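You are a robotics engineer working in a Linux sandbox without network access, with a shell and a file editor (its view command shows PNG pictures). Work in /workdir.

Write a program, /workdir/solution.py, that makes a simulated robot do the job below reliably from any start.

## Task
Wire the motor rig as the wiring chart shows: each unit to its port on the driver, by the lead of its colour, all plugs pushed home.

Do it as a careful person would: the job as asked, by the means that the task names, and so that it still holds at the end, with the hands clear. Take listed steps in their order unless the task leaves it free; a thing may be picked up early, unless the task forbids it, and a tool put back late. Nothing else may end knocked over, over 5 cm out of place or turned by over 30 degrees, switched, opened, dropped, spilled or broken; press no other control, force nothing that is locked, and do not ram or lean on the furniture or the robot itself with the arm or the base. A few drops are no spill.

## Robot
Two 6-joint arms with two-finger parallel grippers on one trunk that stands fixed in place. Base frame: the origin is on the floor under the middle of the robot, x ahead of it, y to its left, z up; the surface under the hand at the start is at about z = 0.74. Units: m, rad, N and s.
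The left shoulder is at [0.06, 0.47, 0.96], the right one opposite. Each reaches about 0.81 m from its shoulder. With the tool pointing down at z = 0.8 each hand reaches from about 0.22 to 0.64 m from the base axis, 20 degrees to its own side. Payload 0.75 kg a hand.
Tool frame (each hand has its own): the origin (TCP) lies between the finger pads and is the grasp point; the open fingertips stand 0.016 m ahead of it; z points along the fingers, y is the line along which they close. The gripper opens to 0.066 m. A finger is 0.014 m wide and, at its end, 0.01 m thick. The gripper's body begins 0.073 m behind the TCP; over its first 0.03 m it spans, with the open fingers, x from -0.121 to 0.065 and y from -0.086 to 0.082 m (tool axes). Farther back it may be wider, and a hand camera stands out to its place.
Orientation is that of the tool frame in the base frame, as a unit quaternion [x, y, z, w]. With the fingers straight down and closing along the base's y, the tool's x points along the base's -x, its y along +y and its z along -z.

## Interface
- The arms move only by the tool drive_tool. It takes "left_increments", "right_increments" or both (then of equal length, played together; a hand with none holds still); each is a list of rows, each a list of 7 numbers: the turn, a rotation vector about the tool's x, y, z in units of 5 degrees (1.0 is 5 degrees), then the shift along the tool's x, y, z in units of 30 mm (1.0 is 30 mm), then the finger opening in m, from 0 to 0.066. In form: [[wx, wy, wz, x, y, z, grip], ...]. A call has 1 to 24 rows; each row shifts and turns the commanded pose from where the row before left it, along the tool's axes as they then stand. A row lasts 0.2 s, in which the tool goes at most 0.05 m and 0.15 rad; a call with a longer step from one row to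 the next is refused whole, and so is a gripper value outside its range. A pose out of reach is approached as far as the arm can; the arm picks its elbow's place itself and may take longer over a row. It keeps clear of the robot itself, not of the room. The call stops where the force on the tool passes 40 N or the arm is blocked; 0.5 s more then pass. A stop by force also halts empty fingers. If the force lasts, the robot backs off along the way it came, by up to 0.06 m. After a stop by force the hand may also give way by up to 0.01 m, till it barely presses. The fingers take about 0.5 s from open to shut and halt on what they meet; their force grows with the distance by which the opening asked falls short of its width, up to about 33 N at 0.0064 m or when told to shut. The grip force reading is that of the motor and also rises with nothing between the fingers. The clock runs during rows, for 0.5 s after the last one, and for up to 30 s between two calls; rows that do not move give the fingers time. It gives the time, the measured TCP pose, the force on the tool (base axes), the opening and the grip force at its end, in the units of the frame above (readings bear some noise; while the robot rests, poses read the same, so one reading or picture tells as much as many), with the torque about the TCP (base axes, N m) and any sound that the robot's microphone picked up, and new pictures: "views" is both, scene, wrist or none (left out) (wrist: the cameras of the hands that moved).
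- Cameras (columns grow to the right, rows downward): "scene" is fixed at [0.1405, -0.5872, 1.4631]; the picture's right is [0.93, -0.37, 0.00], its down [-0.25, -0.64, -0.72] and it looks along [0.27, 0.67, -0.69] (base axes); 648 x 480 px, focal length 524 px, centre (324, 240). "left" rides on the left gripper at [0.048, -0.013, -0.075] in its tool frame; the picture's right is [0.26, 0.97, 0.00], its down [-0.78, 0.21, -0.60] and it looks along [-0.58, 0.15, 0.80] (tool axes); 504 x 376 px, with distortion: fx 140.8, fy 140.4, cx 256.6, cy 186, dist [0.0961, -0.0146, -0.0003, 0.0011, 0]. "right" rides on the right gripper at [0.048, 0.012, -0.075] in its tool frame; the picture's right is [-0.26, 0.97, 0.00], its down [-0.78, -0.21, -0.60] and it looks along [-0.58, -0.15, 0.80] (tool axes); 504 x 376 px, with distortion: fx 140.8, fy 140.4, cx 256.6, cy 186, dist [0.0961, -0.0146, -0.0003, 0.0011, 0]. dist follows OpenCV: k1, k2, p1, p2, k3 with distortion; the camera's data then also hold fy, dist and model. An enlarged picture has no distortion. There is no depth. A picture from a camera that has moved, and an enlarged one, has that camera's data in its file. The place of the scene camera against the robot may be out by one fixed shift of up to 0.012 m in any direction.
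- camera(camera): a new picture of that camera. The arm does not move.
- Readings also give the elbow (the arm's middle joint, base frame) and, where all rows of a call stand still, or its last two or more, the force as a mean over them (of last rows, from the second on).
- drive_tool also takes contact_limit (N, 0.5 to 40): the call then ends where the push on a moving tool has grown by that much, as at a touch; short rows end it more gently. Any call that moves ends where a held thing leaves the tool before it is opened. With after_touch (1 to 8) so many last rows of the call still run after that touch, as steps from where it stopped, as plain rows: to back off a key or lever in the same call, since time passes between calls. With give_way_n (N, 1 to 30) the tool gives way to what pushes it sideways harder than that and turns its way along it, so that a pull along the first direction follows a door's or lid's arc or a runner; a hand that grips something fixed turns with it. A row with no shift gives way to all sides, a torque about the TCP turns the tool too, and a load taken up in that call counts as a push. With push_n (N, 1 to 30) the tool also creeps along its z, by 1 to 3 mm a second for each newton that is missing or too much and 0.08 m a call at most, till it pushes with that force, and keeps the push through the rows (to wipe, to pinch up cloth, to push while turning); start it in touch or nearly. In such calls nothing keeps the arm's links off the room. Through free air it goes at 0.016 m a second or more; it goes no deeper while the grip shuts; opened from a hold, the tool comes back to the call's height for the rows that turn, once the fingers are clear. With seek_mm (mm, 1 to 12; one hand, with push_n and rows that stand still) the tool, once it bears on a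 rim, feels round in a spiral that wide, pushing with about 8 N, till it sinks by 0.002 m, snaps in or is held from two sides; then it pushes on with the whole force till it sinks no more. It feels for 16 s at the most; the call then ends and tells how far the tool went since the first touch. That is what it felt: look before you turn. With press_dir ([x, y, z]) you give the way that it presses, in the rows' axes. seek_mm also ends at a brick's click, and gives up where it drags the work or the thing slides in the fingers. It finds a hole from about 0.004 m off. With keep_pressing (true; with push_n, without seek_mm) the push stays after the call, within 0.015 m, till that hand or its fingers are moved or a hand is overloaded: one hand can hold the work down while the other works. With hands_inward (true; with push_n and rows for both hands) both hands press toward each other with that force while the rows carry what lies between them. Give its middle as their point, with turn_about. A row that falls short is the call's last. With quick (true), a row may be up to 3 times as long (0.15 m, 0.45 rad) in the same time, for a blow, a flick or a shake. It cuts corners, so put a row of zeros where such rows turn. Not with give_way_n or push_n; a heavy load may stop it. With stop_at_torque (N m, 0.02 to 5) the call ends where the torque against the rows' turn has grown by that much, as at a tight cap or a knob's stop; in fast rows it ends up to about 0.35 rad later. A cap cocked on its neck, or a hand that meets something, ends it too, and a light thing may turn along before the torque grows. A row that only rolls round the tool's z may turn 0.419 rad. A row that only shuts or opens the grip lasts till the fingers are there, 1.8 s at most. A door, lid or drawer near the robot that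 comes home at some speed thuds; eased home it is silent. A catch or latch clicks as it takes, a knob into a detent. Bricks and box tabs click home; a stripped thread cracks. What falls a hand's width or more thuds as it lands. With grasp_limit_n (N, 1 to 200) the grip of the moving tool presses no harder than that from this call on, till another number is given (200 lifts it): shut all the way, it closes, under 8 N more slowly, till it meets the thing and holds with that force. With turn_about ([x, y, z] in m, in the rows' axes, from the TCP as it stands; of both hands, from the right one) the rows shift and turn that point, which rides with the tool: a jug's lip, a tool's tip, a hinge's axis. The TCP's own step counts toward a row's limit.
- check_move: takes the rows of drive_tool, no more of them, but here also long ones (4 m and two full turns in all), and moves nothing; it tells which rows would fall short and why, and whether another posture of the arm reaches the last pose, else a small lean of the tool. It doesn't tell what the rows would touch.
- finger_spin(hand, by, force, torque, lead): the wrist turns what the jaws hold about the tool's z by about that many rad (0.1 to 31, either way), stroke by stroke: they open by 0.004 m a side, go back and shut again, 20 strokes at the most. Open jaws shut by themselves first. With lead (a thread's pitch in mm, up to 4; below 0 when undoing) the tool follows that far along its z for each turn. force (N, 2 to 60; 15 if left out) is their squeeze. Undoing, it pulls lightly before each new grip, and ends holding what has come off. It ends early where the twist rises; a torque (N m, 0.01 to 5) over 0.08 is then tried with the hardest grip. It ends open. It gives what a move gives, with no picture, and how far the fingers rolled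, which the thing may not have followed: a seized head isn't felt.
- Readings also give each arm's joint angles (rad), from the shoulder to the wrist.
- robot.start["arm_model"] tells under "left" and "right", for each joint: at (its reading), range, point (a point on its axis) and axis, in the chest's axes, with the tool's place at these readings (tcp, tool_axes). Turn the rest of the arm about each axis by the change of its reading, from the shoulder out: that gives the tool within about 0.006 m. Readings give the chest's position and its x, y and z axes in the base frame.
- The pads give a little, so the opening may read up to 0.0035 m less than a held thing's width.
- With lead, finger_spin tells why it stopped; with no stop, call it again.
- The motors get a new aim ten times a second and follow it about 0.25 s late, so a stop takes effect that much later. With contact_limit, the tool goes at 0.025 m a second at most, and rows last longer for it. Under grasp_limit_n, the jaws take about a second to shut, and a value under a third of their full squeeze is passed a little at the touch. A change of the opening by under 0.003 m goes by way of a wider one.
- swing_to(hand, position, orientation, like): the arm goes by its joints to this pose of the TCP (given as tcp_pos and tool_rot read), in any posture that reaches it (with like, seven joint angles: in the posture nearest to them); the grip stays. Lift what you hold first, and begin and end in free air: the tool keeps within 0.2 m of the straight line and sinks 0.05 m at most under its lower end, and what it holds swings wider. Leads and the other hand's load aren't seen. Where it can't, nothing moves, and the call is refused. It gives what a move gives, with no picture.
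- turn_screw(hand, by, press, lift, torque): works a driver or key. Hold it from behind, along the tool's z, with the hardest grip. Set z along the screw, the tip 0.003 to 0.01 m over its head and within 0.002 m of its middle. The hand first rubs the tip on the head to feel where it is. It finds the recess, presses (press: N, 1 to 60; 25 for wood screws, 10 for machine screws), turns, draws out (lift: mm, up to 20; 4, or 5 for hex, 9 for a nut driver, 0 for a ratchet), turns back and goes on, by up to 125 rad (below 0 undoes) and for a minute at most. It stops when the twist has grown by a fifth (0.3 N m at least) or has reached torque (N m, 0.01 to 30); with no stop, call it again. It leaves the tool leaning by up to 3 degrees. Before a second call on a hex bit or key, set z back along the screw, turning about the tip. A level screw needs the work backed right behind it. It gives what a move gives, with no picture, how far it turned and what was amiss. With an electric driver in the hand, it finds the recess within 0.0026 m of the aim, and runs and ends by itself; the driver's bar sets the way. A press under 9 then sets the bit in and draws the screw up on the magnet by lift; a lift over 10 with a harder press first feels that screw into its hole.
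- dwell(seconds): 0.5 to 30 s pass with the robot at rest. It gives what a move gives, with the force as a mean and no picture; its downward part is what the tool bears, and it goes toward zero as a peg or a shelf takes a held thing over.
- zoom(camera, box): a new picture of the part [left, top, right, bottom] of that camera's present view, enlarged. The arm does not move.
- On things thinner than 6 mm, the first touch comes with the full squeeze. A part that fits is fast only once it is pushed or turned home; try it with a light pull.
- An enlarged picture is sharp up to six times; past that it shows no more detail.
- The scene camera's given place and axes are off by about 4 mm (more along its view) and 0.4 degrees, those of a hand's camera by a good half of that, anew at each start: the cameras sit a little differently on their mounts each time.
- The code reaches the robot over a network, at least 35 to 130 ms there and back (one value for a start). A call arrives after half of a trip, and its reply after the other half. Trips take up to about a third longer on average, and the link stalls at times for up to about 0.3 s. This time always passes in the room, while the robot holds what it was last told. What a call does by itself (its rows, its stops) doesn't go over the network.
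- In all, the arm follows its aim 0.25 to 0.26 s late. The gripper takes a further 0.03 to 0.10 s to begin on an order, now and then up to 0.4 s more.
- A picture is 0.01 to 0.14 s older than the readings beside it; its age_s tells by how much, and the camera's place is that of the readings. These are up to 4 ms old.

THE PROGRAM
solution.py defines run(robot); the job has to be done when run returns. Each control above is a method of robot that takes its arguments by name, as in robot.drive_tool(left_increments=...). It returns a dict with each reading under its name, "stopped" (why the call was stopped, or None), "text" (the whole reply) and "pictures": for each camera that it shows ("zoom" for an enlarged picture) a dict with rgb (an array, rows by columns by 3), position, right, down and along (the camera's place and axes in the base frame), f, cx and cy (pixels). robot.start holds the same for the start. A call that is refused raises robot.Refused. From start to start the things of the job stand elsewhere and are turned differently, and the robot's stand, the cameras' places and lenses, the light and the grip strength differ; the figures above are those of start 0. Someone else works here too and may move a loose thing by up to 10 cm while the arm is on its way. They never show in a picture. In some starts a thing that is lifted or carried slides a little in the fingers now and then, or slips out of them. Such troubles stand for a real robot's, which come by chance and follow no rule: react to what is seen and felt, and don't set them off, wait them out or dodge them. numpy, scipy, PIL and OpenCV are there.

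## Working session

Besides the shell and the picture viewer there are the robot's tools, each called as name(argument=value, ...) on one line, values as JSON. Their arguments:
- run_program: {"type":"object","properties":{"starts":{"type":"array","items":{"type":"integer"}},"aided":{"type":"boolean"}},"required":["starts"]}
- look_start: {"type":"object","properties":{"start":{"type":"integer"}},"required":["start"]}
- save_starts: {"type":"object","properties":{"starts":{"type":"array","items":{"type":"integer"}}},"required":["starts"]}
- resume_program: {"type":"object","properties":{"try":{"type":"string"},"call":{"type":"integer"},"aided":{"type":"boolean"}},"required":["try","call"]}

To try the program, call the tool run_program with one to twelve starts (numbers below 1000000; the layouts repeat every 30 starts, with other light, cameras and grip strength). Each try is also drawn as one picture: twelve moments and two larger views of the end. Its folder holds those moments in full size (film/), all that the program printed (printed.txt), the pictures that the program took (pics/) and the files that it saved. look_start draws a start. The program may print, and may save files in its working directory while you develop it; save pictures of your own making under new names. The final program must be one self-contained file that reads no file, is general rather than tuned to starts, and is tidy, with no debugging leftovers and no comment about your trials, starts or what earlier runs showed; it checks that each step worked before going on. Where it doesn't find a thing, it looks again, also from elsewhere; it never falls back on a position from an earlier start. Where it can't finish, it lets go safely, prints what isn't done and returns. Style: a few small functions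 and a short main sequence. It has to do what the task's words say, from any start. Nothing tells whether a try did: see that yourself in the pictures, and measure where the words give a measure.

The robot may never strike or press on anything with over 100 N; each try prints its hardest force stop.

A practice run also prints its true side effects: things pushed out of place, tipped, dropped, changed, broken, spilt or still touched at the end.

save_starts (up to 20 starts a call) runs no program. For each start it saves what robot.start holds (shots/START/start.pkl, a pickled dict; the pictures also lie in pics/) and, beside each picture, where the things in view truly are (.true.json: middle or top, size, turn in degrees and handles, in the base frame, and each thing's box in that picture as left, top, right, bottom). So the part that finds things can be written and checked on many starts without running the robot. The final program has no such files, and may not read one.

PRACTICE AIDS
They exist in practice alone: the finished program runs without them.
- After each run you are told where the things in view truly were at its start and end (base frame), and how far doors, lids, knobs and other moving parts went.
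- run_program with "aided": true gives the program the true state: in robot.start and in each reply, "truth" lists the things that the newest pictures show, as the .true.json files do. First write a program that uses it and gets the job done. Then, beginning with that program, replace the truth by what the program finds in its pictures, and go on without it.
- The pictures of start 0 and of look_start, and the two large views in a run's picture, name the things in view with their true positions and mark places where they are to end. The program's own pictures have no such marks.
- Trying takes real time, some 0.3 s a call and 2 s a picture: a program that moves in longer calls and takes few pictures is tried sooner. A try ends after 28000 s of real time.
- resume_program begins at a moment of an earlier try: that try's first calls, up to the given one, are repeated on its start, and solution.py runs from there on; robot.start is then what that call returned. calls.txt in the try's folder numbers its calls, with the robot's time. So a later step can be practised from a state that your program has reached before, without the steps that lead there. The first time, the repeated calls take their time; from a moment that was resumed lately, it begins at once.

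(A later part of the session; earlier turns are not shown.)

```bash
cd /workdir && sed -n 420,800p main.py
```

```text
        self.take(start)
        self.mount = inv(self.read) @ camera_pose(self.lens)
        # six joint offsets, six errors of the camera's mount, the rig's place and yaw in the base frame
        self.fix = np.r_[np.zeros(12), 0.5, -0.04, 0.74, 0]
        self.doubt = np.diag(np.r_[np.array([0.6, 0.6, 0.8, 2.5, 2.5, 2.5]) * DEG,
                                   [0.002] * 3, [0.3 * DEG] * 3, 0.2, 0.2, 0.003, 1 * DEG] ** 2)
        self.seen_at = self.q

    def take(self, reply):
        rot, pos, angles, opening = (reply[f"{self.name}_{k}"] for k in ("tool_rot", "tcp_pos", "joint angles", "opening"))
        self.read, self.opening = pose(Rotation.from_quat(rot).as_matrix(), pos), opening
        self.q = self.solve(self.read, np.array(angles)[JOINTS])[0]
        self.force, self.moment, self.time = reply[f"{self.name}_ft_force"], reply[f"{self.name}_moment"], reply["time_s"]  #D

    def chain(self, q):
        """The tool's pose in the base frame at these joint angles, and the Jacobian."""
        T, points, axes = np.eye(4), [], []
        for point, axis, angle in zip(self.points, self.axes, q - self.at):
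            points.append(carry(T, point))
            axes.append(T[:3, :3] @ axis)
            R = turn(axis * angle)
            T = T @ pose(R, point - R @ point)
        T = T @ self.zero
        return T, np.vstack([np.cross(axes, T[:3, 3] - points).T, np.transpose(axes)])

    def solve(self, T, q):
        """The joint angles near q that put the tool at T (base frame), and whether they do."""
        for _ in range(25):
            now, J = self.chain(q)
            miss = offset(now, T)
            if norm(miss) < 1e-6:
                return q, True
            step = J.T @ np.linalg.solve(J @ J.T + 1e-6 * np.eye(6), miss)
            q = q + step / max(1, np.abs(step).max() / 0.4)
        return q, False

    def rig(self, fix=None):
        fix = self.fix if fix is None else fix
        return pose(turn(fix[15] * Z), fix[12:15])

    def tool(self, q=None, fix=None):
        """Where the tool truly is, in the rig's frame."""
        q, fix = self.q if q is None else q, self.fix if fix is None else fix
        return inv(self.rig(fix)) @ self.chain(q + fix[:6])[0]

    def eye(self, q=None, fix=None):
        return self.tool(q, fix) @ nudge(self.mount, (self.fix if fix is None else fix)[6:12])

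    def joints_for(self, T, q):
        return self.solve(self.rig() @ T, q + self.fix[:6])[0] - self.fix[:6]

    def wrist(self, T):
        """The way from the shoulder to the wrist with the tool at T, in the base frame."""
        return backed(self.rig() @ T, norm(self.zero[:3, 3] - self.points[4]))[:3, 3] - self.points[1]

    def strain(self, T):
        """A cost for working with the arm nearly straight."""
        return max(norm(self.wrist(T)) - 0.54, 0) / 0.04

    def posture(self, T):
        """Joint angles for T with the elbow up and the wrist bent down, clear of all limits; else None."""
        way, T = self.wrist(T), self.rig() @ T
        if not 0.2 < norm(way) < 0.588:
            return None
        bearing = np.arctan2(way[1], way[0])
        roll = (bearing - np.arctan2(T[0, 1], -T[1, 1]) + 2 * np.pi) % (2 * np.pi) - np.pi
        q, solved = self.solve(T, np.array([bearing, 0.5, 1.5, 0, 0.9, roll]))
        q = q - self.fix[:6]
        q[5] = (q[5] + np.pi) % (2 * np.pi) - np.pi
        inside = np.all((q > self.limits[:, 0] + 0.06) & (q < self.limits[:, 1] - 0.06))
        return q if solved and inside and abs(q[3]) < 1.3 and q[4] > 0.2 else None

    def register(self, view, reaches=None, least=2):
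        """Corrects the model by the marks in a view (a Kalman step). Tells whether enough of them fitted."""
        def misses(step):
            T = self.eye(view.q, self.fix + root @ step)
            D = rays @ T[:3, :3].T
            return (T[:3, 3] - D * T[0, 3] / D[:, :1] - P)[:, 1:] * weights

        drift = 0.1 + min(np.abs(view.q - self.seen_at).max() / 0.5, 1)
        root = np.linalg.cholesky(self.doubt + np.diag(np.r_[[0.06] * 3, [0.25] * 3, [0] * 10] ** 2 * DEG ** 2 * drift))
        if reaches is None:
            P = np.array([0, view.T[1, 3], SOCKET_Z])
            spread = norm([carry(self.eye(view.q, self.fix + d) @ inv(view.T), P) - P for d in root.T])
            widest = np.clip(3 * spread, 0.005, 0.018)
            reaches = [widest] + [r for r in (0.006, 0.0025) if r < 0.7 * widest]
        step, good = np.zeros(16), 0
        for reach in reaches:
            marks, good = match_marks(view, reach), 0
            if sum(m[0] != "edge" for m in marks) < least:
                break
            kinds, P, rays, weights = map(np.array, zip(*marks))
            for k in range(8):
                miss = misses(step).ravel()
                J = np.array([misses(step + 1e-4 * e).ravel() - miss for e in np.eye(16)]).T / 1e-4
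                trust = 1 / (1 + (miss / (max(1.5, reach / 0.002) * max(1, 4 - k))) ** 2)
                H = J.T @ (J * trust[:, None]) + np.eye(16)
                step = step - np.linalg.solve(H, J.T @ (trust * miss) + step)
            view.T = self.eye(view.q, self.fix + root @ step)
            good = np.sum((kinds != "edge") & (np.abs(misses(step)).max(1) < 3))
        before = self.tool(view.q)  #D
        if good >= least:
            self.fix, self.doubt, self.seen_at = self.fix + root @ step, root @ inv(H) @ root.T, view.q
        view.T = self.eye(view.q)
        e = offset(before, self.tool(view.q))  #D
        log("    register", good, [sum(m[0] == k for m in marks) for k in ("socket", "label", "edge")], mm(reaches[0]), "moved", mm(e[:3]), dg(e[3:]), "chi", round(norm(step), 1))  #D
        return good >= least


class Hand(Arm):
    """Moves an arm and takes its pictures."""

    def __init__(self, robot, name):
        super().__init__(robot.start, name)
        self.robot, self.aim, self.grip = robot, self.read, WIDE
        self.friction, self.wood = FRICTION.copy(), np.ones(3)
        self.held = None  # the pose, in the tool's frame, of the plug in the fingers

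    def send(self, aims, rest):
        """Plays a path of commanded poses (base frame), then some rows at rest."""
        rows = []
        for aim in aims:
            way, start = offset(self.aim, aim), self.aim
            n = int(max(norm(way[:3]) / 0.048, norm(way[3:]) / 0.145)) + 1
            for k in range(1, n + 1):
                aim = nudge(start, way * k / n)
                step, self.aim = offset(np.eye(4), inv(self.aim) @ aim), aim
                rows.append([*(step[3:] / (5 * DEG)), *(step[:3] / 0.03), self.grip])
        rows = np.array(rows + [[0] * 6 + [self.grip]] * rest, float).tolist()
        for k in range(0, len(rows), 24):
            try:
                reply = self.robot.drive_tool(**{f"{self.name}_increments": rows[k:k + 24]})
            except self.robot.Refused as refusal:
                self.aim = self.read
                raise Setback(f"a move was refused: {refusal}")
            self.take(reply)
            if reply["stopped"]:
                log("STOPPED", reply["stopped"], self.force)  #D
                self.aim = self.read
                raise Setback(f"the {self.name} arm was stopped")

    def lead(self):
        return self.solve(self.aim, self.q)[0] - self.q

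    def move(self, T, pace=0.035, rest=1, touching=False, push=0):
        """Takes the tool straight to T. The aim leads each joint by its friction, and by what it takes
        to push that many newtons along X."""
        start, goal = self.q, self.posture(T)
        if goal is None:
            goal = self.joints_for(T, start)
            if norm(offset(self.tool(goal), T)) > 1e-4 or np.abs(goal - start).max() > 1:
                raise Setback(f"out of the {self.name} arm's reach")
        here = self.tool()[:3, 3]
        n = int(max(norm(T[:3, 3] - here) / pace, np.abs(goal - start).max() / 0.11)) + 1
        q, lead, aims = start, self.lead(), []
        for part in np.arange(1, n + 1) / n:
            between = start + part * (goal - start)
            q_next = self.joints_for(pose(self.tool(between)[:3, :3], here + part * (T[:3, 3] - here)), between)
            q_next = q_next if np.abs(q_next - between).max() < 0.5 else between
            speed, q = (q_next - q) * n, q_next
            middle, band = self.friction.mean(0), 0.35 * np.diff(self.friction, axis=0)[0]
            lead = np.where(speed > 0.001, self.friction[1],
                            np.where(speed < -0.001, self.friction[0], np.clip(lead, middle - band, middle + band)))
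            strain = self.chain(q)[1][:3].T @ self.rig()[:3, 0] * push / STIFFNESS
            aims.append(self.chain(q + lead + strain)[0])
        self.send(aims, rest)
        if rest and not touching:
            self.learn(speed)
        e = offset(self.tool(), T)  #D
        log("    move", self.name[0], mm(T[:3, 3] - here), "to", mm(T[:3, 3]), "left", mm(e[:3]), dg(e[3:]), "F", self.force)  #D
        DEV.move(self, start, q, speed, touching, push, rest, n)  #D

    def learn(self, speed):
        """The true aim strays from the reckoned one. After a free move, the joints' lag shows how far."""
        lead, way = self.lead(), np.array([speed < -0.003, speed > 0.003])
        due = np.where(way.any(0), (way * self.friction).sum(0), np.clip(lead, *self.friction))
        excess = np.clip(lead - due, -0.015, 0.015)
        self.aim = self.chain(self.q + lead - 0.55 * excess)[0]
        self.friction = np.clip(self.friction + 0.08 * way * excess, *np.sort([0.5 * FRICTION, 1.6 * FRICTION], axis=0))

    def go(self, T, within=0.01):
        """Moves to T and comes to rest there."""
        for _ in range(4):
            self.move(T, rest=2)
            if norm(offset(self.tool(), T)[:3]) < within:
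                return
        raise Setback(f"the {self.name} hand did not get there")

    def fingers(self, opening):
        self.grip = opening
        self.send([], 2)

    def look(self, points):
        """An enlarged picture of the part of the room that holds these points."""
        Q = carry(inv(self.eye()), np.reshape(points, (-1, 3)))
        xy = np.clip(Q[:, :2] / np.maximum(Q[:, 2:], 1e-3), -1.7, 1.7)
        r2, (k1, k2) = np.minimum((xy ** 2).sum(1, keepdims=True), 3), self.lens["dist"][:2]
        uv = xy * (1 + k1 * r2 + k2 * r2 ** 2) * self.lens["f"] + [self.lens["cx"], self.lens["cy"]]
        size = np.array(self.lens["rgb"].shape[1::-1])
        box = np.r_[np.clip(uv.min(0), 0, size - 40), np.clip(uv.max(0), 40, size)]
        pic = self.robot.zoom(camera=self.name, box=box.tolist())["pictures"]["zoom"]
        q = self.solve(camera_pose(pic) @ inv(self.mount), self.q)[0]
        view = View(pic, q, self.eye(q), self.wood)
        DEV.view(self, view)  #D
        return view

    def middle(self):
        """The y of the robot's middle."""
        return inv(self.rig())[1, 3]

    def rise(self, height=0.12):
        T = self.tool()
        if T[2, 3] < height - 0.02:
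            self.move(shifted(T, [min(0, -0.04 - T[0, 3]) / 2, 0, height - T[2, 3]]), rest=0)

    def park(self):
        T = pose(leaning(0), [-0.16, self.middle() + 0.34 * self.side, 0.27])
        if norm(offset(self.tool(), T)) > 0.06:
            self.rise()
            self.go(T, 0.03)


# ---------------------------------------------------------------- planning

def gripper_points():
    """Points on the fingers, the rail and both cameras, in the tool's frame."""
    fingers = [lattice((-7 - 17 * k, 0, 7 + 17 * k), [s * y for s in (-1, 1) for y in (11, 18 + 20 * k)], [16 - 70 * k])
               for k in np.linspace(0, 1, 7)]
    return np.vstack(fingers + [lattice((-26, 0, 26), (-86, -65, -45, 45, 65, 86), [-73]), lattice((-38, 38), (-30, 30), [-73]),
                                lattice((40, 65), (-27, 27), (-60, -85)), lattice((-121, -100, -80), (-25, 0, 25), (-90, -135))])


GRIPPER = gripper_points()


def clearance(P, opening):
    """How far points in the tool's frame lie outside the wedge that the fingers span."""
    x, y, z = np.moveaxis(P, -1, 0)
    k = (0.016 - z) / 0.07
    return np.max([np.abs(x) - 0.007 - 0.017 * k, np.abs(y) - opening / 2 - 0.01 - 0.017 * k, z - 0.016], axis=0)


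def risk(T, wired, opening=AJAR):
    """What speaks against the tool standing at T: infinite where it would strike the rig or a plug in it."""
    x, y, z = carry(T, GRIPPER).T
    top = np.where(x < 0.008, TOP_Z + 0.005, np.where(np.abs(y) < 0.14, 0.088, 0.114))
    if np.any((np.abs(y) < 0.36) & (x > -0.003) & (z < top) | (x > 0.108)):
        return np.inf
    cost = 8 * np.any((y > 0.41) & (z < 0.1))  # the bench to the left of the rig is in other use
    for name in wired:
        gaps = clearance(carry(inv(T), SOCKETS[name] - np.arange(0.004, 0.06, 0.008)[:, None] * X), opening)
        cost += np.inf if min(gaps[:4].min() - 0.009, gaps[4] - 0.005) < 0 else 2 * (gaps[4:].min() < 0.004)
    return cost


def grasp_pose(plug, tilt, yaw):
    """The tool's pose with the fingers' ends either side of a plug, down on the bench."""
    R = leaning(tilt, yaw)
    return pose(R, plug[:3, 3] - R[:, 2] * (0.016 - (PLUG_Z - 0.0005) / np.cos(tilt)))


def holding(grip, place, yaw=0.0, roll=0.0):
    """The tool's pose that holds a plug (at grip in the tool's frame) level, with its middle at place."""
    axis = grip[:3, 0]
    R = leaning(np.arctan(axis[2] / -axis[0]), np.pi * (axis[0] > 0))
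    R = turn(yaw * Z) @ turn(roll * X) @ turn(np.cross(R @ axis, X)) @ R
    return pose(R, place - R @ grip[:3, 3])


def seat(name):
    """The place of a plug that is home in this socket."""
    return SOCKETS[name] - SHOULDER * X


def roll_for(hand, grip, name):
    """The least roll about the plug with which the hand reaches a socket, or None."""
    if grip[0, 0] < 0 and 13 * DEG < np.arcsin(grip[2, 0]) < 42 * DEG:
        for roll in -hand.side * np.array([0, 6, 12, 18]) * DEG:
            ends = (holding(grip, seat(name) + d, 0, roll) for d in ([0.003, 0, 0], [-0.015, 0, 0.05], [-0.035, 0, 0]))
            if all(hand.posture(T) is not None for T in ends):
                return roll


def opening_for(T, plug):
    return AJAR + 0.024 * abs(T[:3, 1] @ plug[:3, 0])


def grasps(hand, plug, wired, tilts, twists):
    """The ways in which a hand can take a plug off the bench: (cost, tool pose, the plug's pose once gripped).
    Twisted fingers turn the plug as they shut; at a twist of 180 degrees they hold it back to front."""
    for tilt, twist in product(tilts, twists):
        T = grasp_pose(plug, tilt * DEG, heading(plug) + twist * DEG)
        askew = (twist + 90) % 180 - 90
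        cost = risk(T, wired, opening_for(T, plug)) + abs(tilt - 25) / 20 + abs(askew) / 15 + (twist != askew)
        if cost < np.inf and hand.posture(T) is not None and hand.posture(backed(T, 0.085)) is not None:
            yield cost + hand.strain(T), T, gripped(T, plug)


def gripped(T, plug):
    """The pose, in the tool's frame, that a plug takes when the fingers shut on it."""
    place, axis = (inv(T) @ plug)[:3, 3] * [1, 0, 1], unit(T[:3, :3].T @ plug[:3, 0] * [1, 0, 1])
    return pose(np.c_[axis, Y, np.cross(axis, Y)], place)


USUAL_GRIP = gripped(grasp_pose(np.eye(4), 25 * DEG, 0), np.eye(4))


# ---------------------------------------------------------------- handling plugs

def in_hand(hand, colour):
    """Measures where the plug sits in the fingers, starting from where it was."""
    def prior(T):
        held = inv(tool) @ T
        return [(held[1, 3] - hand.held[1, 3]) / 0.002, held[1, 0] / 0.06]

    def hidden(T, P):
        held, P = inv(tool) @ T, carry(inv(tool) @ T, P)
        rays = P + np.arange(0, 0.025, 0.004)[:, None, None] * unit(carry(inv(tool), view.T[:3, 3]) - P) - held[1, 3] * Y
        return np.any((clearance(rays, hand.opening) < 0) & (np.abs(rays[..., 1]) > hand.opening / 2), axis=0)

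    if not 0.009 < hand.opening < 0.0122:
        raise Setback(f"the fingers do not hold the {colour} plug alone")
    view = hand.look(carry(hand.tool() @ hand.held, lattice((-32, 34), (-22, 22))))
    tool = hand.tool(view.q)
    T, share = fit_plug(view, tool @ hand.held, colour, prior, 1.5 * lattice(range(-6, 7), (-1, 0, 1), range(-3, 4)),
                        lattice([0], range(-400, 401, 100), (-120, 0, 120)), hidden)
    g = inv(tool) @ T  #D
    log("  in hand", hand.opening, mm(g[:3, 3]), dg(np.arcsin(g[1:3, 0])), round(share, 2))  #D
    DEV.mark(view, T)  #D
    if share < 0.65:
        raise Setback(f"the {colour} plug is not seen in the fingers")
    hand.held = inv(tool) @ T


def take(hand, plug, T):
    """Moves the open hand along its fingers to T and shuts it on the plug."""
    hand.move(backed(T, 0.026), 0.015)
    hand.move(backed(T, 0.012), 0.008)
    hand.move(T, 0.006, touching=True)
    short = hand.tool()[2, 3] - T[2, 3]
    if short > 0.0012:
        hand.move(shifted(T, -min(short, 0.003) * Z), 0.006, touching=True)
    hand.held = gripped(hand.tool(), plug)
    hand.fingers(0)


def let_go(hand):
    hand.held = None
    hand.fingers(AJAR)
    hand.move(shifted(hand.tool(), [-0.008, 0, 0.045]), 0.012, rest=2)


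def laying(grip, spot):
    """The tool's pose that lays the plug in the fingers down at this spot."""
    tilt = np.arctan(grip[2, 0] / -grip[0, 0])
    kept = np.clip(tilt, -30 * DEG, 36 * DEG)
    R = leaning(kept, heading(spot) + np.pi * (grip[0, 0] > 0))
    T = pose(R, spot[:3, 3] - R @ grip[:3, 3] + (0.001 + 0.02 * abs(np.sin(tilt - kept))) * Z)
    T[2, 3] = max(T[2, 3], 0.001 + 0.016 * np.cos(kept))
    return T


def put_down(hand, T):
    hand.rise(0.09)
    hand.go(shifted(T, 0.07 * Z))
    hand.move(shifted(T, 0.012 * Z), 0.02)
    hand.move(T, 0.006, touching=True)
    let_go(hand)


def look_at_face(hand, name):
    """Corrects the arm's model by the marks on both sides of a socket."""
    for side in (1, -1):
        hand.register(hand.look(SOCKETS[name] + lattice([0], (-25 * side, 115 * side), (-38, 30))))


def pin_error(hand, name):
    """Where the pin's tip is, from the socket's mouth."""
    return carry(hand.tool() @ hand.held, TIP) - SOCKETS[name]
```

```bash
cd /workdir && sed -n 800,1135p main.py
```

```text
def line_up(hand, colour, name, roll):
    """Brings the pin to just before the socket, always from behind so that the joints' friction stays the same."""
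    for attempt in range(3):
        for gap in (0.024, 0.016, 0.011, 0.007, 0.0035):
            hand.move(holding(hand.held, seat(name) - (PIN + gap) * X, 0, roll), 0.012)
            if gap == 0.016:
                in_hand(hand, colour)
        log("  lined up", name, mm(pin_error(hand, name)))  #D
        if norm(pin_error(hand, name)[1:]) < 0.0013 + 0.0005 * attempt:
            return
    raise Setback(f"the pin does not come to rest before socket {name}")


def push_home(hand, name, roll):
    """Pushes the plug along its axis, harder by steps, till its shoulder meets the face. Tells if the pin went in."""
    depth = pin_error(hand, name)[0]
    for force in (2, 6, 10, 13, 16, 19, 22):
        hand.move(holding(hand.held, seat(name) + min(depth + 0.004 - PIN, 0.002) * X, 0, roll), 0.002, touching=True, push=force)
        before, depth = depth, pin_error(hand, name)[0]
        log("  push", force, mm(pin_error(hand, name)), hand.force)  #D
        if depth - before < 0.0005 and (depth > PIN - 0.0015 and force > 12 or depth < 0.0025 and force > 9):
            break
    hand.send([hand.chain(hand.q + hand.friction.mean(0))[0]], 1)
    return depth > 0.004


def insert(hand, colour, name):
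    """Carries the plug to a socket, pushes it home and lets go."""
    for _ in range(3):
        roll = roll_for(hand, hand.held, name)
        if roll is None:
            break
        hand.go(holding(hand.held, seat(name) + [-0.025, 0, 0.05], 0, roll), 0.005)
        look_at_face(hand, name)
        in_hand(hand, colour)
        line_up(hand, colour, name, roll)
        if push_home(hand, name, roll):
            return let_go(hand)
        hand.move(holding(hand.held, seat(name) - (PIN + 0.015) * X, 0, roll), 0.005, touching=True)
        in_hand(hand, colour)
    raise Setback(f"the {colour} plug does not go into socket {name}")


def standing_out(hand, colour, name):
    """Looks at a socket. Gives how far its plug is from home, or None if none is seen there."""
    def prior(T):
        return np.r_[(carry(T, SHOULDER * X) - SOCKETS[name])[1:] / 0.0001, T[1:3, 0] / 0.02]

    view = hand.look(seat(name) + lattice((-40, 25), (-30, 30)))
    T, share = fit_plug(view, pose(p=seat(name)), colour, prior, lattice(range(-10, 2), (-1, 0, 1)), lattice([0], [0]))
    hue = view.sample(carry(T, lattice(range(-10, 11, 2), [0]))[None], colour_map(view, colour)).mean()
    log("  seated", colour, name, desc(T), round(share, 2), round(hue, 2))  #D
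    DEV.mark(view, T)  #D
    return seat(name)[0] - T[0, 3] if share > 0.55 and (hue > 0.3 or share > 0.8) else None


def make_sure(hand, colour, name):
    """Looks at a socket from close by, and pushes again on a plug that stands out. Tells if it is home."""
    roll = roll_for(hand, USUAL_GRIP, name)
    for _ in range(3):
        look_at_face(hand, name)
        out = standing_out(hand, colour, name)
        if out is None or out < 0.0007 or roll is None:
            break
        plug = pose(p=seat(name) - out * X)
        take(hand, plug, holding(USUAL_GRIP, plug[:3, 3], 0, roll))
        try:
            in_hand(hand, colour)
            push_home(hand, name, roll)
        finally:
            let_go(hand)
    return out is not None


# ---------------------------------------------------------------- the job

class Job:
    """What is wanted, what is done, and where the loose plugs were last seen."""

    def __init__(self, hands, chart):
        self.hands, self.wanted, self.wired = hands, chart, []
        self.loose = {colour: [] for colour in TINTS}
        self.bench = grid(np.array([-0.16, 0, 0.003]), 0.002 * Y, 0.002 * X, 220, 78)
        self.clutter = np.zeros(self.bench.shape[:2], np.float32)
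        self.failed = {}

    def open_sockets(self, colour):
        return [name for name, c in self.wanted.items() if c == colour and name not in self.wired]

    def use(self, hand):
        for other in self.hands:
            if other is not hand:
                other.park()
        hand.rise()

    def note(self, view):
        """Takes in the plugs and cords that a view shows."""
        maps = {colour: colour_map(view, colour) for colour in TINTS}
        eye = view.T[:3, 3]
        in_view = view.sees(self.bench) & ((self.bench - eye) @ view.T[:3, 2] > 0)
        self.clutter[in_view] = view.sample(self.bench, np.max(list(maps.values()), 0))[in_view]
        for colour, known in self.loose.items():
            count = len(self.open_sockets(colour))
            seen = spot_plugs(view, colour, maps[colour]) if count else []
            seated = [unit(seat(name) - eye) for name in self.wired if self.wanted[name] == colour]
            seen = [T for T in seen if all(norm(unit(T[:3, 3] - eye) - ray) > 0.04 for ray in seated)]
            for T in seen:  #D
                DEV.mark(view, T)  #D
            known = [K for K in known if not view.sees(carry(K, lattice((-45, 45), (-30, 30)))).all()
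                     and all(norm(K[:3, 3] - T[:3, 3]) > 0.02 for T in seen)]
            self.loose[colour] = (seen + known)[:count]

    def survey(self, hand, y):
        """Looks down on the stretch of the bench around y, from as near to it as the hand gets."""
        self.use(hand)
        y = hand.middle() + hand.side * np.clip((y - hand.middle()) * hand.side, -0.04, 0.3)
        poses = (pose(leaning(tilt * DEG), [-0.18, y, 0.19]) for tilt in (20, 12, 4))
        hand.go(next(T for T in poses if hand.posture(T) is not None), 0.02)
        view = hand.look(y * Y + np.r_[lattice([-270], (-140, 140)), lattice([0], (-170, 170), [70])])
        hand.register(view)
        view.wood = hand.wood = bench_colour(view)
        self.note(view)

    def nearer(self, y):
        return self.hands[int(y < self.hands[0].middle())]

    def sweep(self):
        for y in (0.28, 0.1, -0.1, -0.28):
            self.survey(self.nearer(y), y)

    def crowding(self, plug):
        """How much lies where the fingers would go."""
        P = carry(plug, lattice(range(-10, 15, 2), (-22, -19, -16, -13, -10, 10, 13, 16, 19, 22)))
        j, i = np.int32(np.round((P - self.bench[0, 0])[:, :2] / 0.002)).T
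        return self.clutter[np.clip(j, 0, self.clutter.shape[0] - 1), np.clip(i, 0, self.clutter.shape[1] - 1)].mean()

    def draping(self, colour, plug):
        """How much the lead of this colour, once wired, will be in the way of taking a plug."""
        a, b = (SOCKETS[name][1] for name, c in self.wanted.items() if c == colour)
        t = np.linspace(0, 1, 25)
        cord = np.c_[np.interp(t, [0, 0.1, 0.5, 0.9, 1], [-0.02, -0.05, -0.16, -0.05, -0.02]), np.interp(t, [0.1, 0.9], [a, b])]
        return np.max(np.exp(-(norm(cord - plug[:2, 3], axis=1) / 0.03) ** 2) * np.clip(2.6 + 13 * cord[:, 0], 0.6, 2))

    def turn_cost(self, colour):
        """What speaks against wiring this lead next: the plugs it will cover, less its own that others would."""
        others = [c for c in TINTS if c != colour and self.open_sockets(c)]
        harm = sum(self.draping(colour, plug) for c in others for plug in self.loose[c])
        gain = sum(self.draping(c, plug) for c in others for plug in self.loose[colour])
        begun = len(self.open_sockets(colour)) == 1
        return (-6 if begun else np.clip(harm - gain, -3, 3)) + 2 * self.failed.get(colour, 0)

    def direct(self, plug, names, twists=(0, -20, 20)):
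        """The ways to take a plug straight to one of these sockets: (cost, hand, tool pose, socket)."""
        for hand in self.hands:
            for cost, T, grip in grasps(hand, plug, self.wired, (25, 31, 19), twists):
                for name in names:
                    roll = roll_for(hand, grip, name)
                    if roll is not None:
                        yield cost + 6 * abs(roll) + hand.strain(holding(grip, seat(name))), hand, T, name

    def free_spot(self, hand, grip, colour, y):
        """The tool's pose that lays a plug at a clear spot near y from which a hand can wire it, or None."""
        names, spots = self.open_sockets(colour), []
        anchors = [SOCKETS[name] for name in self.wired if self.wanted[name] == colour]
        for x, across, yaw in product((-0.1, -0.13, -0.16), np.arange(-0.28, 0.29, 0.02), np.array([0, -25, 25]) * DEG):
            spot = pose(turn(yaw * Z), [x, across, PLUG_Z])
            if all(norm(spot[:3, 3] - anchor) < SLACK - 0.03 for anchor in anchors):
                cost = 10 * (self.crowding(spot) + self.crowding(shifted(spot, 0.01 * Y))) + abs(yaw) + 3 * abs(across - y)
                spots.append((cost, len(spots), spot))
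        for _, _, spot in sorted(spots):
            T = laying(grip, spot)
            if risk(T, self.wired) == 0 and hand.posture(T) is not None and hand.posture(shifted(T, 0.07 * Z)) is not None:
                margins = (shifted(nudge(spot, np.r_[0, 0, 0, 0, 0, s * 0.25]), 0.01 * X) for s in (1, -1))
                if all(any(self.direct(P, names, [0])) for P in margins):
                    return T

    def ways(self, colour, plug):
        """What can be done with a plug, cheapest first: (cost, hand, tool pose, socket or None to lay it elsewhere)."""
        names = self.open_sockets(colour)
        ways = []
        for cost, hand, T, name in self.direct(plug, names):
            crossing = any((plug[1, 3] - P[1, 3]) * (SOCKETS[name] - SOCKETS[other])[1] < 0 for P in self.loose[colour] for other in names)
            ways.append((cost + 1.5 * crossing + 0.5 * name.isdigit(), hand, T, name))
        if all(way[0] > 3.5 for way in ways):
            for hand in self.hands:
                found = sorted(grasps(hand, plug, self.wired, (25, 12, 0), (0, -30, 30, 150, 180, 210)), key=lambda g: g[0])
                for cost, T, grip in found[:2]:
                    if self.free_spot(hand, grip, colour, plug[1, 3]) is not None:
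                        ways.append((cost + 3.5, hand, T, None))
                        break
        return sorted(ways, key=lambda way: way[0])

    def plan(self):
        """The next thing to do: (hand, colour, plug, tool pose, socket or None), or None."""
        plugs = [(12 * self.crowding(plug) + self.turn_cost(colour), colour, plug) for colour in TINTS for plug in self.loose[colour]]
        log("  turns", [(c, round(float(b), 1)) for b, c, _ in plugs])  #D
        least, best = np.inf, None
        for base, colour, plug in sorted(plugs, key=lambda p: p[0]):
            for cost, hand, T, name in self.ways(colour, plug)[:1] if base < least else ():
                if base + cost < least:
                    least, best = base + cost, (hand, colour, plug, T, name)
        if best:  #D
            log("PLAN", round(least, 1), best[0].name, best[1], desc(best[2]), "tilt", dg(np.arccos(min(1, -best[3][2, 2]))), "twist", dg(heading(inv(best[2]) @ best[3] @ pose(turn(np.pi * Y)))), "crowd", round(self.crowding(best[2]), 2), "->", best[4])  #D
        return best

    def pick(self, hand, colour, plug, T):
        """Looks once more from close by, takes the plug and lifts it."""
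        self.use(hand)
        hand.grip = opening_for(T, plug)
        hand.move(backed(T, 0.085), rest=0)
        hand.go(backed(T, 0.055))
        self.loose[colour] = [P for P in self.loose[colour] if P is not plug]
        self.note(hand.look(carry(plug, lattice((-50, 45), (-45, 45)))))
        for seen in self.loose[colour]:
            if norm(offset(plug, seen)[:3]) < 0.012 and abs(heading(inv(plug) @ seen)) < 0.25:
                break
        else:
            raise Setback(f"the {colour} plug is not where it was")
        self.loose[colour] = [P for P in self.loose[colour] if P is not seen]
        tilt, yaw = np.arccos(min(1, -T[2, 2])), np.arctan2(-T[0, 1], T[1, 1])
        take(hand, seen, grasp_pose(seen, tilt, yaw + heading(seen) - heading(plug)))
        log("  shut", hand.opening)  #D
        hand.move(backed(hand.tool(), 0.085), 0.02, rest=2)

    def lay_aside(self, hand, colour):
        """Lays down what the hand holds, at a clear spot if it reaches one."""
        here = carry(hand.tool(), hand.held[:3, 3])
        T = self.free_spot(hand, hand.held, colour, here[1]) if hand.opening > 0.002 else None
        log("  lay aside", None if T is None else desc(T @ hand.held))  #D
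        if T is not None:
            put_down(hand, T)

    def step(self):
        """Wires one plug, or lays it where it can be wired from, and looks at the bench again."""
        way = self.plan()
        if not way:
            return self.sweep()
        hand, colour, plug, T, name = way
        try:
            self.pick(hand, colour, plug, T)
            if name:
                in_hand(hand, colour)
                insert(hand, colour, name)
                if make_sure(hand, colour, name):
                    self.wired.append(name)
        except Setback as setback:
            log("SETBACK", setback)  #D
            self.failed[colour] = self.failed.get(colour, 0) + 1
        with suppress(Setback):
            if hand.held is not None:
                self.lay_aside(hand, colour)
        if hand.held is not None:
            let_go(hand)
        places = [P[1, 3] for P in self.loose[colour]] + [hand.tool()[1, 3]] * (name not in self.wired)
        self.survey(hand, np.mean(places or [(plug[1, 3] + hand.tool()[1, 3]) / 2]))

    def inspect(self):
        """Looks along the whole row of sockets, and from close by at any that is in doubt."""
        for names in np.reshape(list(SOCKETS), (4, 3)).tolist():
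            y = SOCKETS[names[1]][1]
            hand, doubtful = self.nearer(y), []
            self.use(hand)
            hand.grip = WIDE
            hand.go(pose(leaning(42 * DEG), [-0.1, y, 0.125]))
            look_at_face(hand, names[1])
            for name in names:
                out = standing_out(hand, self.wanted[name], name)
                if out is None or out > 0.001:
                    doubtful.append(name)
            for name in doubtful:
                hand = self.nearer(SOCKETS[name][1])
                self.use(hand)
                hand.grip = AJAR
                hand.go(shifted(holding(USUAL_GRIP, seat(name)), [-0.01, 0, 0.05]))
                if not make_sure(hand, self.wanted[name], name):
                    self.wired.remove(name)


def find_rig(hand):
    """Finds the rig by the word on the driver, then settles the arm's model from nearer."""
    hand.go(pose(leaning(45 * DEG), [-0.15, 0.04 + 0.08 * hand.side, 0.24]), 0.02)
    view = hand.look(lattice((-110, 110), (-270, 350), [40]))
    score, found = find_driver(view)
    ray = carry(found, DRIVER_WORD) - view.T[:3, 3]
    hand.fix[12:14] += (view.T[:3, 3] + ray * (TOP_Z - view.T[2, 3]) / ray[2] - DRIVER_WORD)[:2]
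    view.T = inv(found) @ view.T
    log("rig", hand.name, round(score, 2))  #D
    if not hand.register(view, (0.012, 0.012, 0.005, 0.002), 5):
        return False
    for tilt, x, y, z in ((45, -0.12, 0.07, 0.16), (25, -0.07, 0.12, 0.13)):
        y = hand.middle() + y * hand.side
        hand.go(pose(leaning(tilt * DEG), [x, y, z]))
        for side in (1, -1):
            hand.register(hand.look(y * Y + lattice([0], (-30 * side, 170 * side), (0, 80))))
    log("rig", hand.name, hand.fix[12:].round(4), dg(hand.fix[:6]), mm(hand.fix[6:9]), dg(hand.fix[9:12]))  #D
    return True


CHART = {"BATTERY": "red", "1": "red", "BASE": "yellow", "3": "yellow", "ELBOW": "blue", "2": "blue",
         "WRIST": "orange", "5": "orange", "GRIP": "white", "4": "white", "LAMP": "green", "6": "green"}


def prepare(robot):
    """Finds the rig with both hands, reads the chart and looks over the bench."""
    hands = [Hand(robot, "left"), Hand(robot, "right")]
    for hand in hands:
        hand.park()
    for hand in hands:
        find_rig(hand)
        hand.park()
    job = Job(hands, CHART)
    job.sweep()
    return job


def run(robot):
    robot = DEV.begin(robot)  #D
    job = DEV.resume(robot) or prepare(robot)  #D
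    #F job = prepare(robot)
    for _ in range(26):
        DEV.checkpoint(job)  #D
        try:
            if len(job.wired) < len(job.wanted):
                job.step()
            else:
                job.inspect()
                if len(job.wired) == len(job.wanted):
                    break
        except Setback as setback:
            log("SETBACK outer", setback)  #D
            print(setback)
    for hand in job.hands:
        hand.park()
    print("not wired:", [name for name in job.wanted if name not in job.wired])
run = DEV.wrap(run)  #D
```

```bash
cd /workdir && cat devlog.py && cat build.py && cat sm.py && cat tv.py
```

```text
import numpy as np, pickle, traceback, os, time, copy, sys
LOG=[]
def _f(x):
    if isinstance(x,(np.floating,float)): return '%.4g'%x
    return str(x)
def log(*a): LOG.append(' '.join(_f(x) for x in a))
def mm(v): return np.round(1000*np.asarray(v,float),1).tolist()
def dg(v): return np.round(np.degrees(np.asarray(v,float)),1).tolist()
def desc(T): return '%s yaw %s pitch %s'%(mm(T[:3,3]),dg(np.arctan2(T[1,0],T[0,0])),dg(np.arcsin(T[2,0])))
class Proxy:
    def __init__(s,robot): s._r=robot; s.start=robot.start; s.n=0; s.Refused=robot.Refused
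    def __getattr__(s,k):
        f=getattr(s._r,k)
        def g(**kw):
            r=f(**kw); s.n+=1; s.last=r
            for l in r.get('text','').split('\n'):
                if 'ound' in l or 'heard' in l: log('    TEXT',l)
            return r
        return g
class Dev:
    def __init__(s): s.views=[];s.moves=[];s.points={}
    def begin(s,robot):
        s.__init__();LOG.clear();s.robot=Proxy(robot);s.t0=time.time();s.c0=time.process_time();return s.robot
    def resume(s,robot):
        if robot.start['time_s']>1 and os.path.exists('/workdir/resume.txt'):
            d,n=open('/workdir/resume.txt').read().split()
            st=pickle.load(open(d+'/points.pkl','rb'))[int(n)]
            g=s.globals
            job=g['Job'].__new__(g['Job']);job.__dict__.update(st['job']);job.hands=[]
            for h in st['hands']:
                H=g['Hand'].__new__(g['Hand']);H.__dict__.update(h);H.robot=robot;H.lens=dict(H.lens,rgb=np.zeros((376,504,1),np.uint8));job.hands.append(H)
            robot.n=int(n);s.base=int(n)
            return job
    def checkpoint(s,job):
        log('== call',s.robot.n,'t',max(h.time for h in job.hands),'real',round(time.time()-s.t0),'cpu',round(time.process_time()-s.c0),'wired',' '.join(job.wired))
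        hs=[{k:v for k,v in h.__dict__.items() if k!='robot'} for h in job.hands]
        for h in hs: h['lens']={k:v for k,v in h['lens'].items() if k!='rgb'}
        s.points[s.robot.n]=copy.deepcopy(dict(job={k:v for k,v in job.__dict__.items() if k!='hands'},hands=hs))
    def view(s,hand,v):
        v.marks=[];v.n=s.robot.n;v.hand=hand.name;v.tag=sys._getframe(2).f_code.co_name;v.toolT=hand.tool(v.q);v.time=hand.time;s.views.append(v)
        log('    look',v.n,v.tag,round(v.f))
    def mark(s,v,T): v.marks.append(T)
    def move(s,h,start,q,speed,touching,push,rest,n):
        s.moves.append(dict(hand=h.name,start=start,goal=q,q=h.q,lead=h.lead(),speed=speed,touching=touching,push=push,rest=rest,n=n,tau=-h.chain(h.q)[1].T@np.r_[h.force,h.moment],fr=h.friction.copy(),tag=sys._getframe(2).f_code.co_name))
    def wrap(s,main):
        s.globals=main.__globals__
        def run(robot):
            try: main(robot)
            except Exception:
                log(traceback.format_exc());print(traceback.format_exc()[-600:])
            finally:
                log('== end call',s.robot.n,'real',round(time.time()-s.t0),'cpu',round(time.process_time()-s.c0))
                open('log.txt','w').write('\n'.join(LOG)+'\n')
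                pickle.dump([{k:x for k,x in v.__dict__.items() if k!='rgb'} for v in s.views],open('views.pkl','wb'))
                pickle.dump(s.moves,open('moves.pkl','wb'));pickle.dump(s.points,open('points.pkl','wb'))
                print('real',round(time.time()-s.t0),'setbacks',sum(l.startswith('SETBACK') for l in LOG))
        return run
DEV=Dev()
import sys
s=open('/workdir/main.py').read()
if len(sys.argv)>1 and sys.argv[1]=='final':
    s=''.join(l for l in s.splitlines(True) if not l.rstrip().endswith('#D')).replace('#F ','')
else:
    s=s.replace('from devlog import',"import sys; sys.path.insert(0,'/workdir')\nfrom devlog import")
open('/workdir/solution.py','w').write(s)
import sys,glob,re
for d in sorted(glob.glob(f'/workdir/runs/{sys.argv[1]}*'),key=lambda d:int(d.split('start')[-1])):
    try: L=open(d+'/log.txt').read().split('\n')
    except OSError: print(d,'no log');continue
    rigs=[l for l in L if l.startswith('rig') and '[' in l]
    print('#####',d.split('/')[-1],[l for l in L if l.startswith('== end')],rigs[0][9:42] if rigs else '')
    line='';n=''
    for l in L:
        if l.startswith('== call'): n=l.split()[2]
        if l.startswith('PLAN'):
            if line and (len(sys.argv)>2 or '!' in line or 'None' in line): print(line)
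            w=l.split();p=re.search(r'\[(.*?)\]',l)[1].split(',');line=f"{n} {w[1]} {w[2][0]} {w[3]} ({float(p[0]):.0f},{float(p[1]):.0f},{float(w[w.index('yaw')+1]):.0f}) t{w[w.index('tilt')+1]} w{w[w.index('twist')+1]} c{w[w.index('crowd')+1]} ->{w[-1]}"
        elif l.startswith('  lined'): line+=' L'+','.join(re.search(r'\[(.*?)\]',l)[1].split(', ')[1:])
        elif l.startswith('  seated'):
            x=float(re.search(r'\[(.*?),',l)[1]);w=l.split();bad=x<-14.7 or float(w[-2])<0.7
            line+=f" {'!' if bad else ''}S{w[2]}:{x}"+(f'/{w[-2]}/{w[-1]}' if bad else '')
        elif l.startswith('SETBACK'): line+=' !'+l[8:]
        elif l.startswith('STOPPED'): line+=' !'+l[8:70]
        elif l.startswith('  lay aside'): line+=' lay'+l[11:50].split(' pitch')[0]
        elif l.startswith('Traceback'): line+=' !CRASH'
    print(line)
import sys,pickle,cv2,numpy as np,glob,os
sys.path.insert(0,'/workdir')
import main
def rd(r): return r if '/' in r else sorted(glob.glob(f'/workdir/runs/{r}*'))[-1]
def load(run,want=None):
    run=rd(run);V={}
    D=pickle.load(open(run+'/views.pkl','rb'))
    F=sorted(glob.glob(run+'/pics/*_zoom.png'),key=lambda f:int(os.path.basename(f).split('_')[0]))[-len(D):]
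    for d,f in zip(D,F):
        if want is not None and not want(d): continue
        v=main.View.__new__(main.View);v.__dict__.update(d)
        v.rgb=cv2.imread(f)[...,::-1].copy();V[d['n']]=v
    return V
def sheet(ims,cols=3,name='a',scale=1):
    ims=[cv2.resize(i,(int(504*scale),int(376*scale)),interpolation=cv2.INTER_AREA) for i in ims]
    ims+=[np.zeros_like(ims[0])]*(-len(ims)%cols)
    cv2.imwrite(f'/workdir/v/{name}.png',np.vstack([np.hstack(ims[i:i+cols]) for i in range(0,len(ims),cols)])[...,::-1])
def show(v,marks=True):
    im=np.uint8(255*(v.rgb/255)**0.8)
    for T in v.marks if marks else []:
        for prof in(main.BODY,main.RELIEF): cv2.polylines(im,[np.int32(main.outline(v,T,prof,10)[2]*16)],True,(0,255,0),1,cv2.LINE_AA,4)
    im=np.ascontiguousarray(im[::-1,::-1])
    cv2.putText(im,f'{v.n} {v.hand} {v.tag} {v.time}',(3,18),0,0.6,(0,255,255),2);return im
if __name__=='__main__':
    V=load(sys.argv[1],lambda d:eval(sys.argv[2],{},d))
    sheet([show(v) for v in V.values()][:36],int(sys.argv[3]) if len(sys.argv)>3 else 3,scale=float(sys.argv[4]) if len(sys.argv)>4 else 1)
```

```bash
cd /workdir && python3 sm.py 016 && python3 tv.py 016_start1 "tag=='pick' and n>330" 4 0.7
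```

```text
##### 016_start0 ['== end call 584 real 1361 cpu 108'] [ 0.5147  0.0114  0.7419 -0.0085]
171 -0.5 r green (-182,-154,-6) t25 w0 c0 ->LAMP !stopped in row 1 (right hand): the force on the tool passed it !the right arm was stopped lay [-100.0, -160.0, 7.0] yaw 0.0
336 2.6 l white (-71,103,-18) t31 w0 c0.11 ->4 L0.5,0.2 !S4:-13.3/0.68/0.94
410 -4.3 l blue (-73,317,29) t25 w-0 c0.1 ->2 L0.3,-0.8 S2:-13.6
##### 016_start1 ['== end call 462 real 996 cpu 76'] [ 0.5159 -0.0299  0.74    0.0017]
132 -3.9 l blue (-74,227,76) t25 w-0 c0.08 ->2 !the blue plug is not seen in the fingers lay [-100.0, 60.0, 7.0] yaw -0.1
291 -5.1 r white (-119,23,78) t25 w-0 c0.01 ->4 L-0.1,-0.8 !S4:-13.0/0.59/1
364 1.1 r orange (-92,-270,11) t19 w-0 c0.07 ->WRIST !the orange plug is not where it was
371 3.1 r orange (-92,-272,9) t19 w0 c0.02 ->5 !the orange plug is not where it was
377 5.1 r orange (-92,-272,9) t19 w0 c0.02 ->5 !the orange plug is not where it was
383 7 r orange (-92,-272,9) t19 w0 c0.02 ->5 !the orange plug is not where it was
389 9 r orange (-92,-272,9) t19 w-0 c0.02 ->5 !the orange plug is not where it was
395 11.1 r orange (-92,-272,9) t19 w-0 c0.02 ->5 !the orange plug is not where it was
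401 13.1 r orange (-92,-272,9) t19 w0 c0.02 ->5 !the orange plug is not where it was
407 15.1 r orange (-92,-272,9) t19 w0 c0.02 ->5 !the orange plug is not where it was
413 17.1 r orange (-92,-272,9) t19 w0 c0.02 ->5 !the orange plug is not where it was
419 19.1 r orange (-92,-272,9) t19 w0 c0.02 ->5 !the orange plug is not where it was
425 21.1 r orange (-92,-272,9) t19 w0 c0.03 ->5 !the orange plug is not where it was
431 23.1 r orange (-92,-272,9) t19 w0 c0.02 ->5 !the orange plug is not where it was
437 25 r orange (-92,-272,9) t19 w0 c0.02 ->5 !the orange plug is not where it was
443 27 r orange (-92,-272,9) t19 w0 c0.02 ->5 !the orange plug is not where it was
449 29.1 r orange (-92,-272,9) t19 w0 c0.03 ->5 !the orange plug is not where it was
455 31.1 r orange (-92,-272,9) t19 w-0 c0.02 ->5 !the orange plug is not where it was
##### 016_start2 ['== end call 555 real 1408 cpu 104'] [ 0.5253  0.0173  0.7409 -0.0038]
103 -2 r orange (-50,-321,-1) t25 w0 c0.05 ->WRIST !the orange plug is not where it was
144 -2.9 r orange (-48,-269,-19) t31 w-0 c0 ->5 !the orange plug is not where it was
150 -0.9 r orange (-47,-269,-19) t31 w-0 c0 ->5 !the orange plug is not where it was
364 2.6 r orange (-22,-249,-40) t31 w19.9 c0.02 ->5 !the orange plug is not where it was
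371 4.5 r orange (-22,-249,-40) t31 w20 c0.01 ->5 !the orange plug is not where it was
413 -2.5 l white (-126,26,-61) t25 w0 c0 ->None lay [-160.0, 20.0, 7.0] yaw 0.0
430 -4 r white (-161,22,-28) t25 w19.8 c0 ->GRIP L-0.2,0.4 !SGRIP:-12.3/0.69/0.94
##### 016_start3 ['== end call 541 real 1288 cpu 99'] [0.4746 0.0252 0.742  0.0103] [0.
256 -4.8 l red (-175,100,-8) t25 w0 c0.1 ->BATTERY !the red plug is not where it was
364 -2.8 r orange (-171,-206,-132) t25 w-20 c0.12 ->5 L-0.5,0.5 S5:-13.3
##### 016_start4 ['== end call 576 real 1447 cpu 104'] [ 0.5198 -0.1234  0.7406  0.0054]
341 -2.2 l blue (-71,317,36) t25 w0 c0.03 ->None lay [-160.0, 120.0, 7.0] yaw 0.0
391 11 r yellow (-70,-55,94) t31 w-19.7 c0.28 ->3 !the yellow plug is not seen in the fingers lay [-100.0, -40.0, 7.0] yaw 0.0
411 4.3 r yellow (-86,-38,30) t25 w0 c0.15 ->3 L-0.3,-0.1 S3:-13.5
##### 016_start5 ['== end call 614 real 1611 cpu 96'] [0.4733 0.0255 0.7412 0.0103] [0.
61 -4.2 r white (-80,41,76) t31 w-0 c0.06 ->4 L0.1,0.5 !S4:-12.9/0.63/0.96
301 -3.5 r green (-98,-175,47) t19 w-0 c0.14 ->6 !the green plug does not go into socket 6 lay [-160.0, -180.0, 7.0] yaw 1.8
353 -2.5 r orange (-108,-257,-67) t25 w-0 c0.25 ->5 !stopped in row 1 (right hand): the force on the tool passed it !the right arm was stopped lay [-160.0, -280.0, 7.0] yaw 0.0
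370 -0.6 r orange (-103,-256,-64) t25 w0 c0.24 ->5 !the fingers do not hold the orange plug alone lay None
460 2.5 l blue (-35,125,-33) t31 w20.1 c0.2 ->2 L-1.1,-0.6 S2:-13.4 SBATTERY:-13.4 SBASE:-12.9 SELBOW:-13.3 !S1:-16.0/0.99/0.92 S2:-13.0 S3:-13.1 !S1:-16.3/0.99/0.98 S1:-13.2 S4:-13.7 S5:-13.1 S6:-12.8 SWRIST:-13.3 !SGRIP:-17.5/0.54/0.16 SLAMP:-12.8 !SGRIP:-15.5/0.58/0.11
554 -0.1 r white (-42,-160,-68) t31 w19.6 c0.19 ->GRIP !the white plug is not where it was
570 1.6 r white (-42,-160,-68) t25 w19.7 c0.19 ->GRIP !the white plug is not where it was
586 3.5 r white (-42,-160,-68) t25 w19.7 c0.18 ->GRIP !the white plug is not where it was
592 8.6 r white (-60,-132,118) t0 w0 c0.15 ->None !the white plug is not where it was
599 10.8 r white (-61,-131,117) t0 w-0 c0.17 ->None !the white plug is not where it was
606 12.5 r white (-60,-132,118) t0 w0 c0.15 ->None !the white plug is not where it was
```

View /workdir/v/a.png

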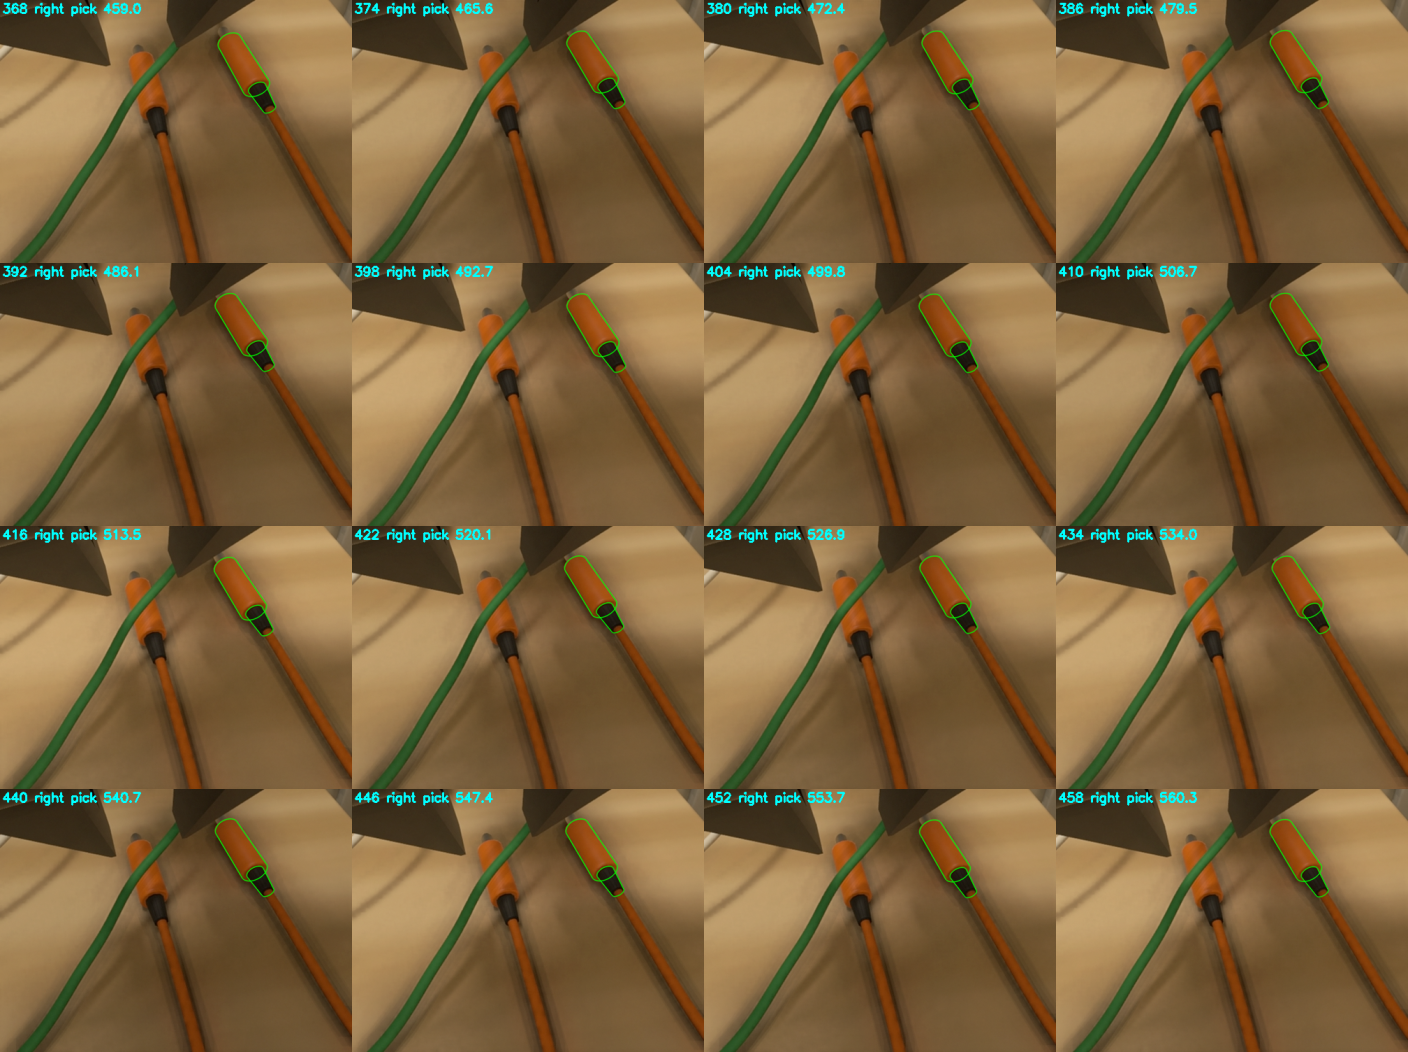

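```bash
cd /workdir && awk '/== call 371/,/== call 377/' runs/016_start1/log.txt | cut -c1-220
```

```text
== call 371 t 462.2 real 844 cpu 59 wired 3 BASE ELBOW LAMP 6 BATTERY GRIP 4 1
  turns [('orange', 2.0), ('orange', 2.3)]
PLAN 3.1 right orange [-92.4, -271.7, 6.4] yaw 9.3 pitch 1.6 tilt 19 twist 0 crowd 0.02 -> 5
    move r [57.5, -6.8, -95.4] to [-123.0, -276.8, 96.4] left [0.5, -0.3, 2.3] [0.0, -0.4, 0.2] F [-3.6, -1.3, 2.1]
    move r [10.1, 1.3, -26.1] to [-113.4, -275.2, 68.0] left [0.4, -0.4, 2.3] [-0.1, -0.4, 0.1] F [-2.4, -0.5, 2.3]
    look 374 pick 469
    spot orange [-84.5, -315.4, 5.7] yaw 8.8 pitch -0.0 0.99 0.62
SETBACK the orange plug is not where it was
    move r [0.0, 0.0, 54.2] to [-113.8, -274.7, 120.0] left [1.2, -0.6, 1.5] [-0.0, -0.1, 0.2] F [-0.4, 0.1, -3.4]
    move r [-65.0, 4.5, 71.5] to [-180.0, -269.6, 190.0] left [-0.7, 0.7, 0.0] [-0.1, 0.3, 0.1] F [4.6, 2.5, -1.5]
    look 377 survey 223
    register 3 [0, 3, 3] 5 moved [0.1, 0.0, 0.1] [0.0, -0.0, -0.0] chi 0.4
    spot orange [-85.7, -315.0, 6.3] yaw 9.1 pitch 1.3 0.93 0.94
    spot orange [-92.3, -271.6, 6.3] yaw 9.3 pitch 1.3 0.87 0.42
    spot orange [-202.4, -338.7, 6.0] yaw 11.3 pitch -0.1 0.41 0.41
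    spot orange [-235.2, -333.7, 6.0] yaw -1.8 pitch -0.1 0.42 0.4
== call 377 t 468.7 real 856 cpu 60 wired 3 BASE ELBOW LAMP 6 BATTERY GRIP 4 1
```

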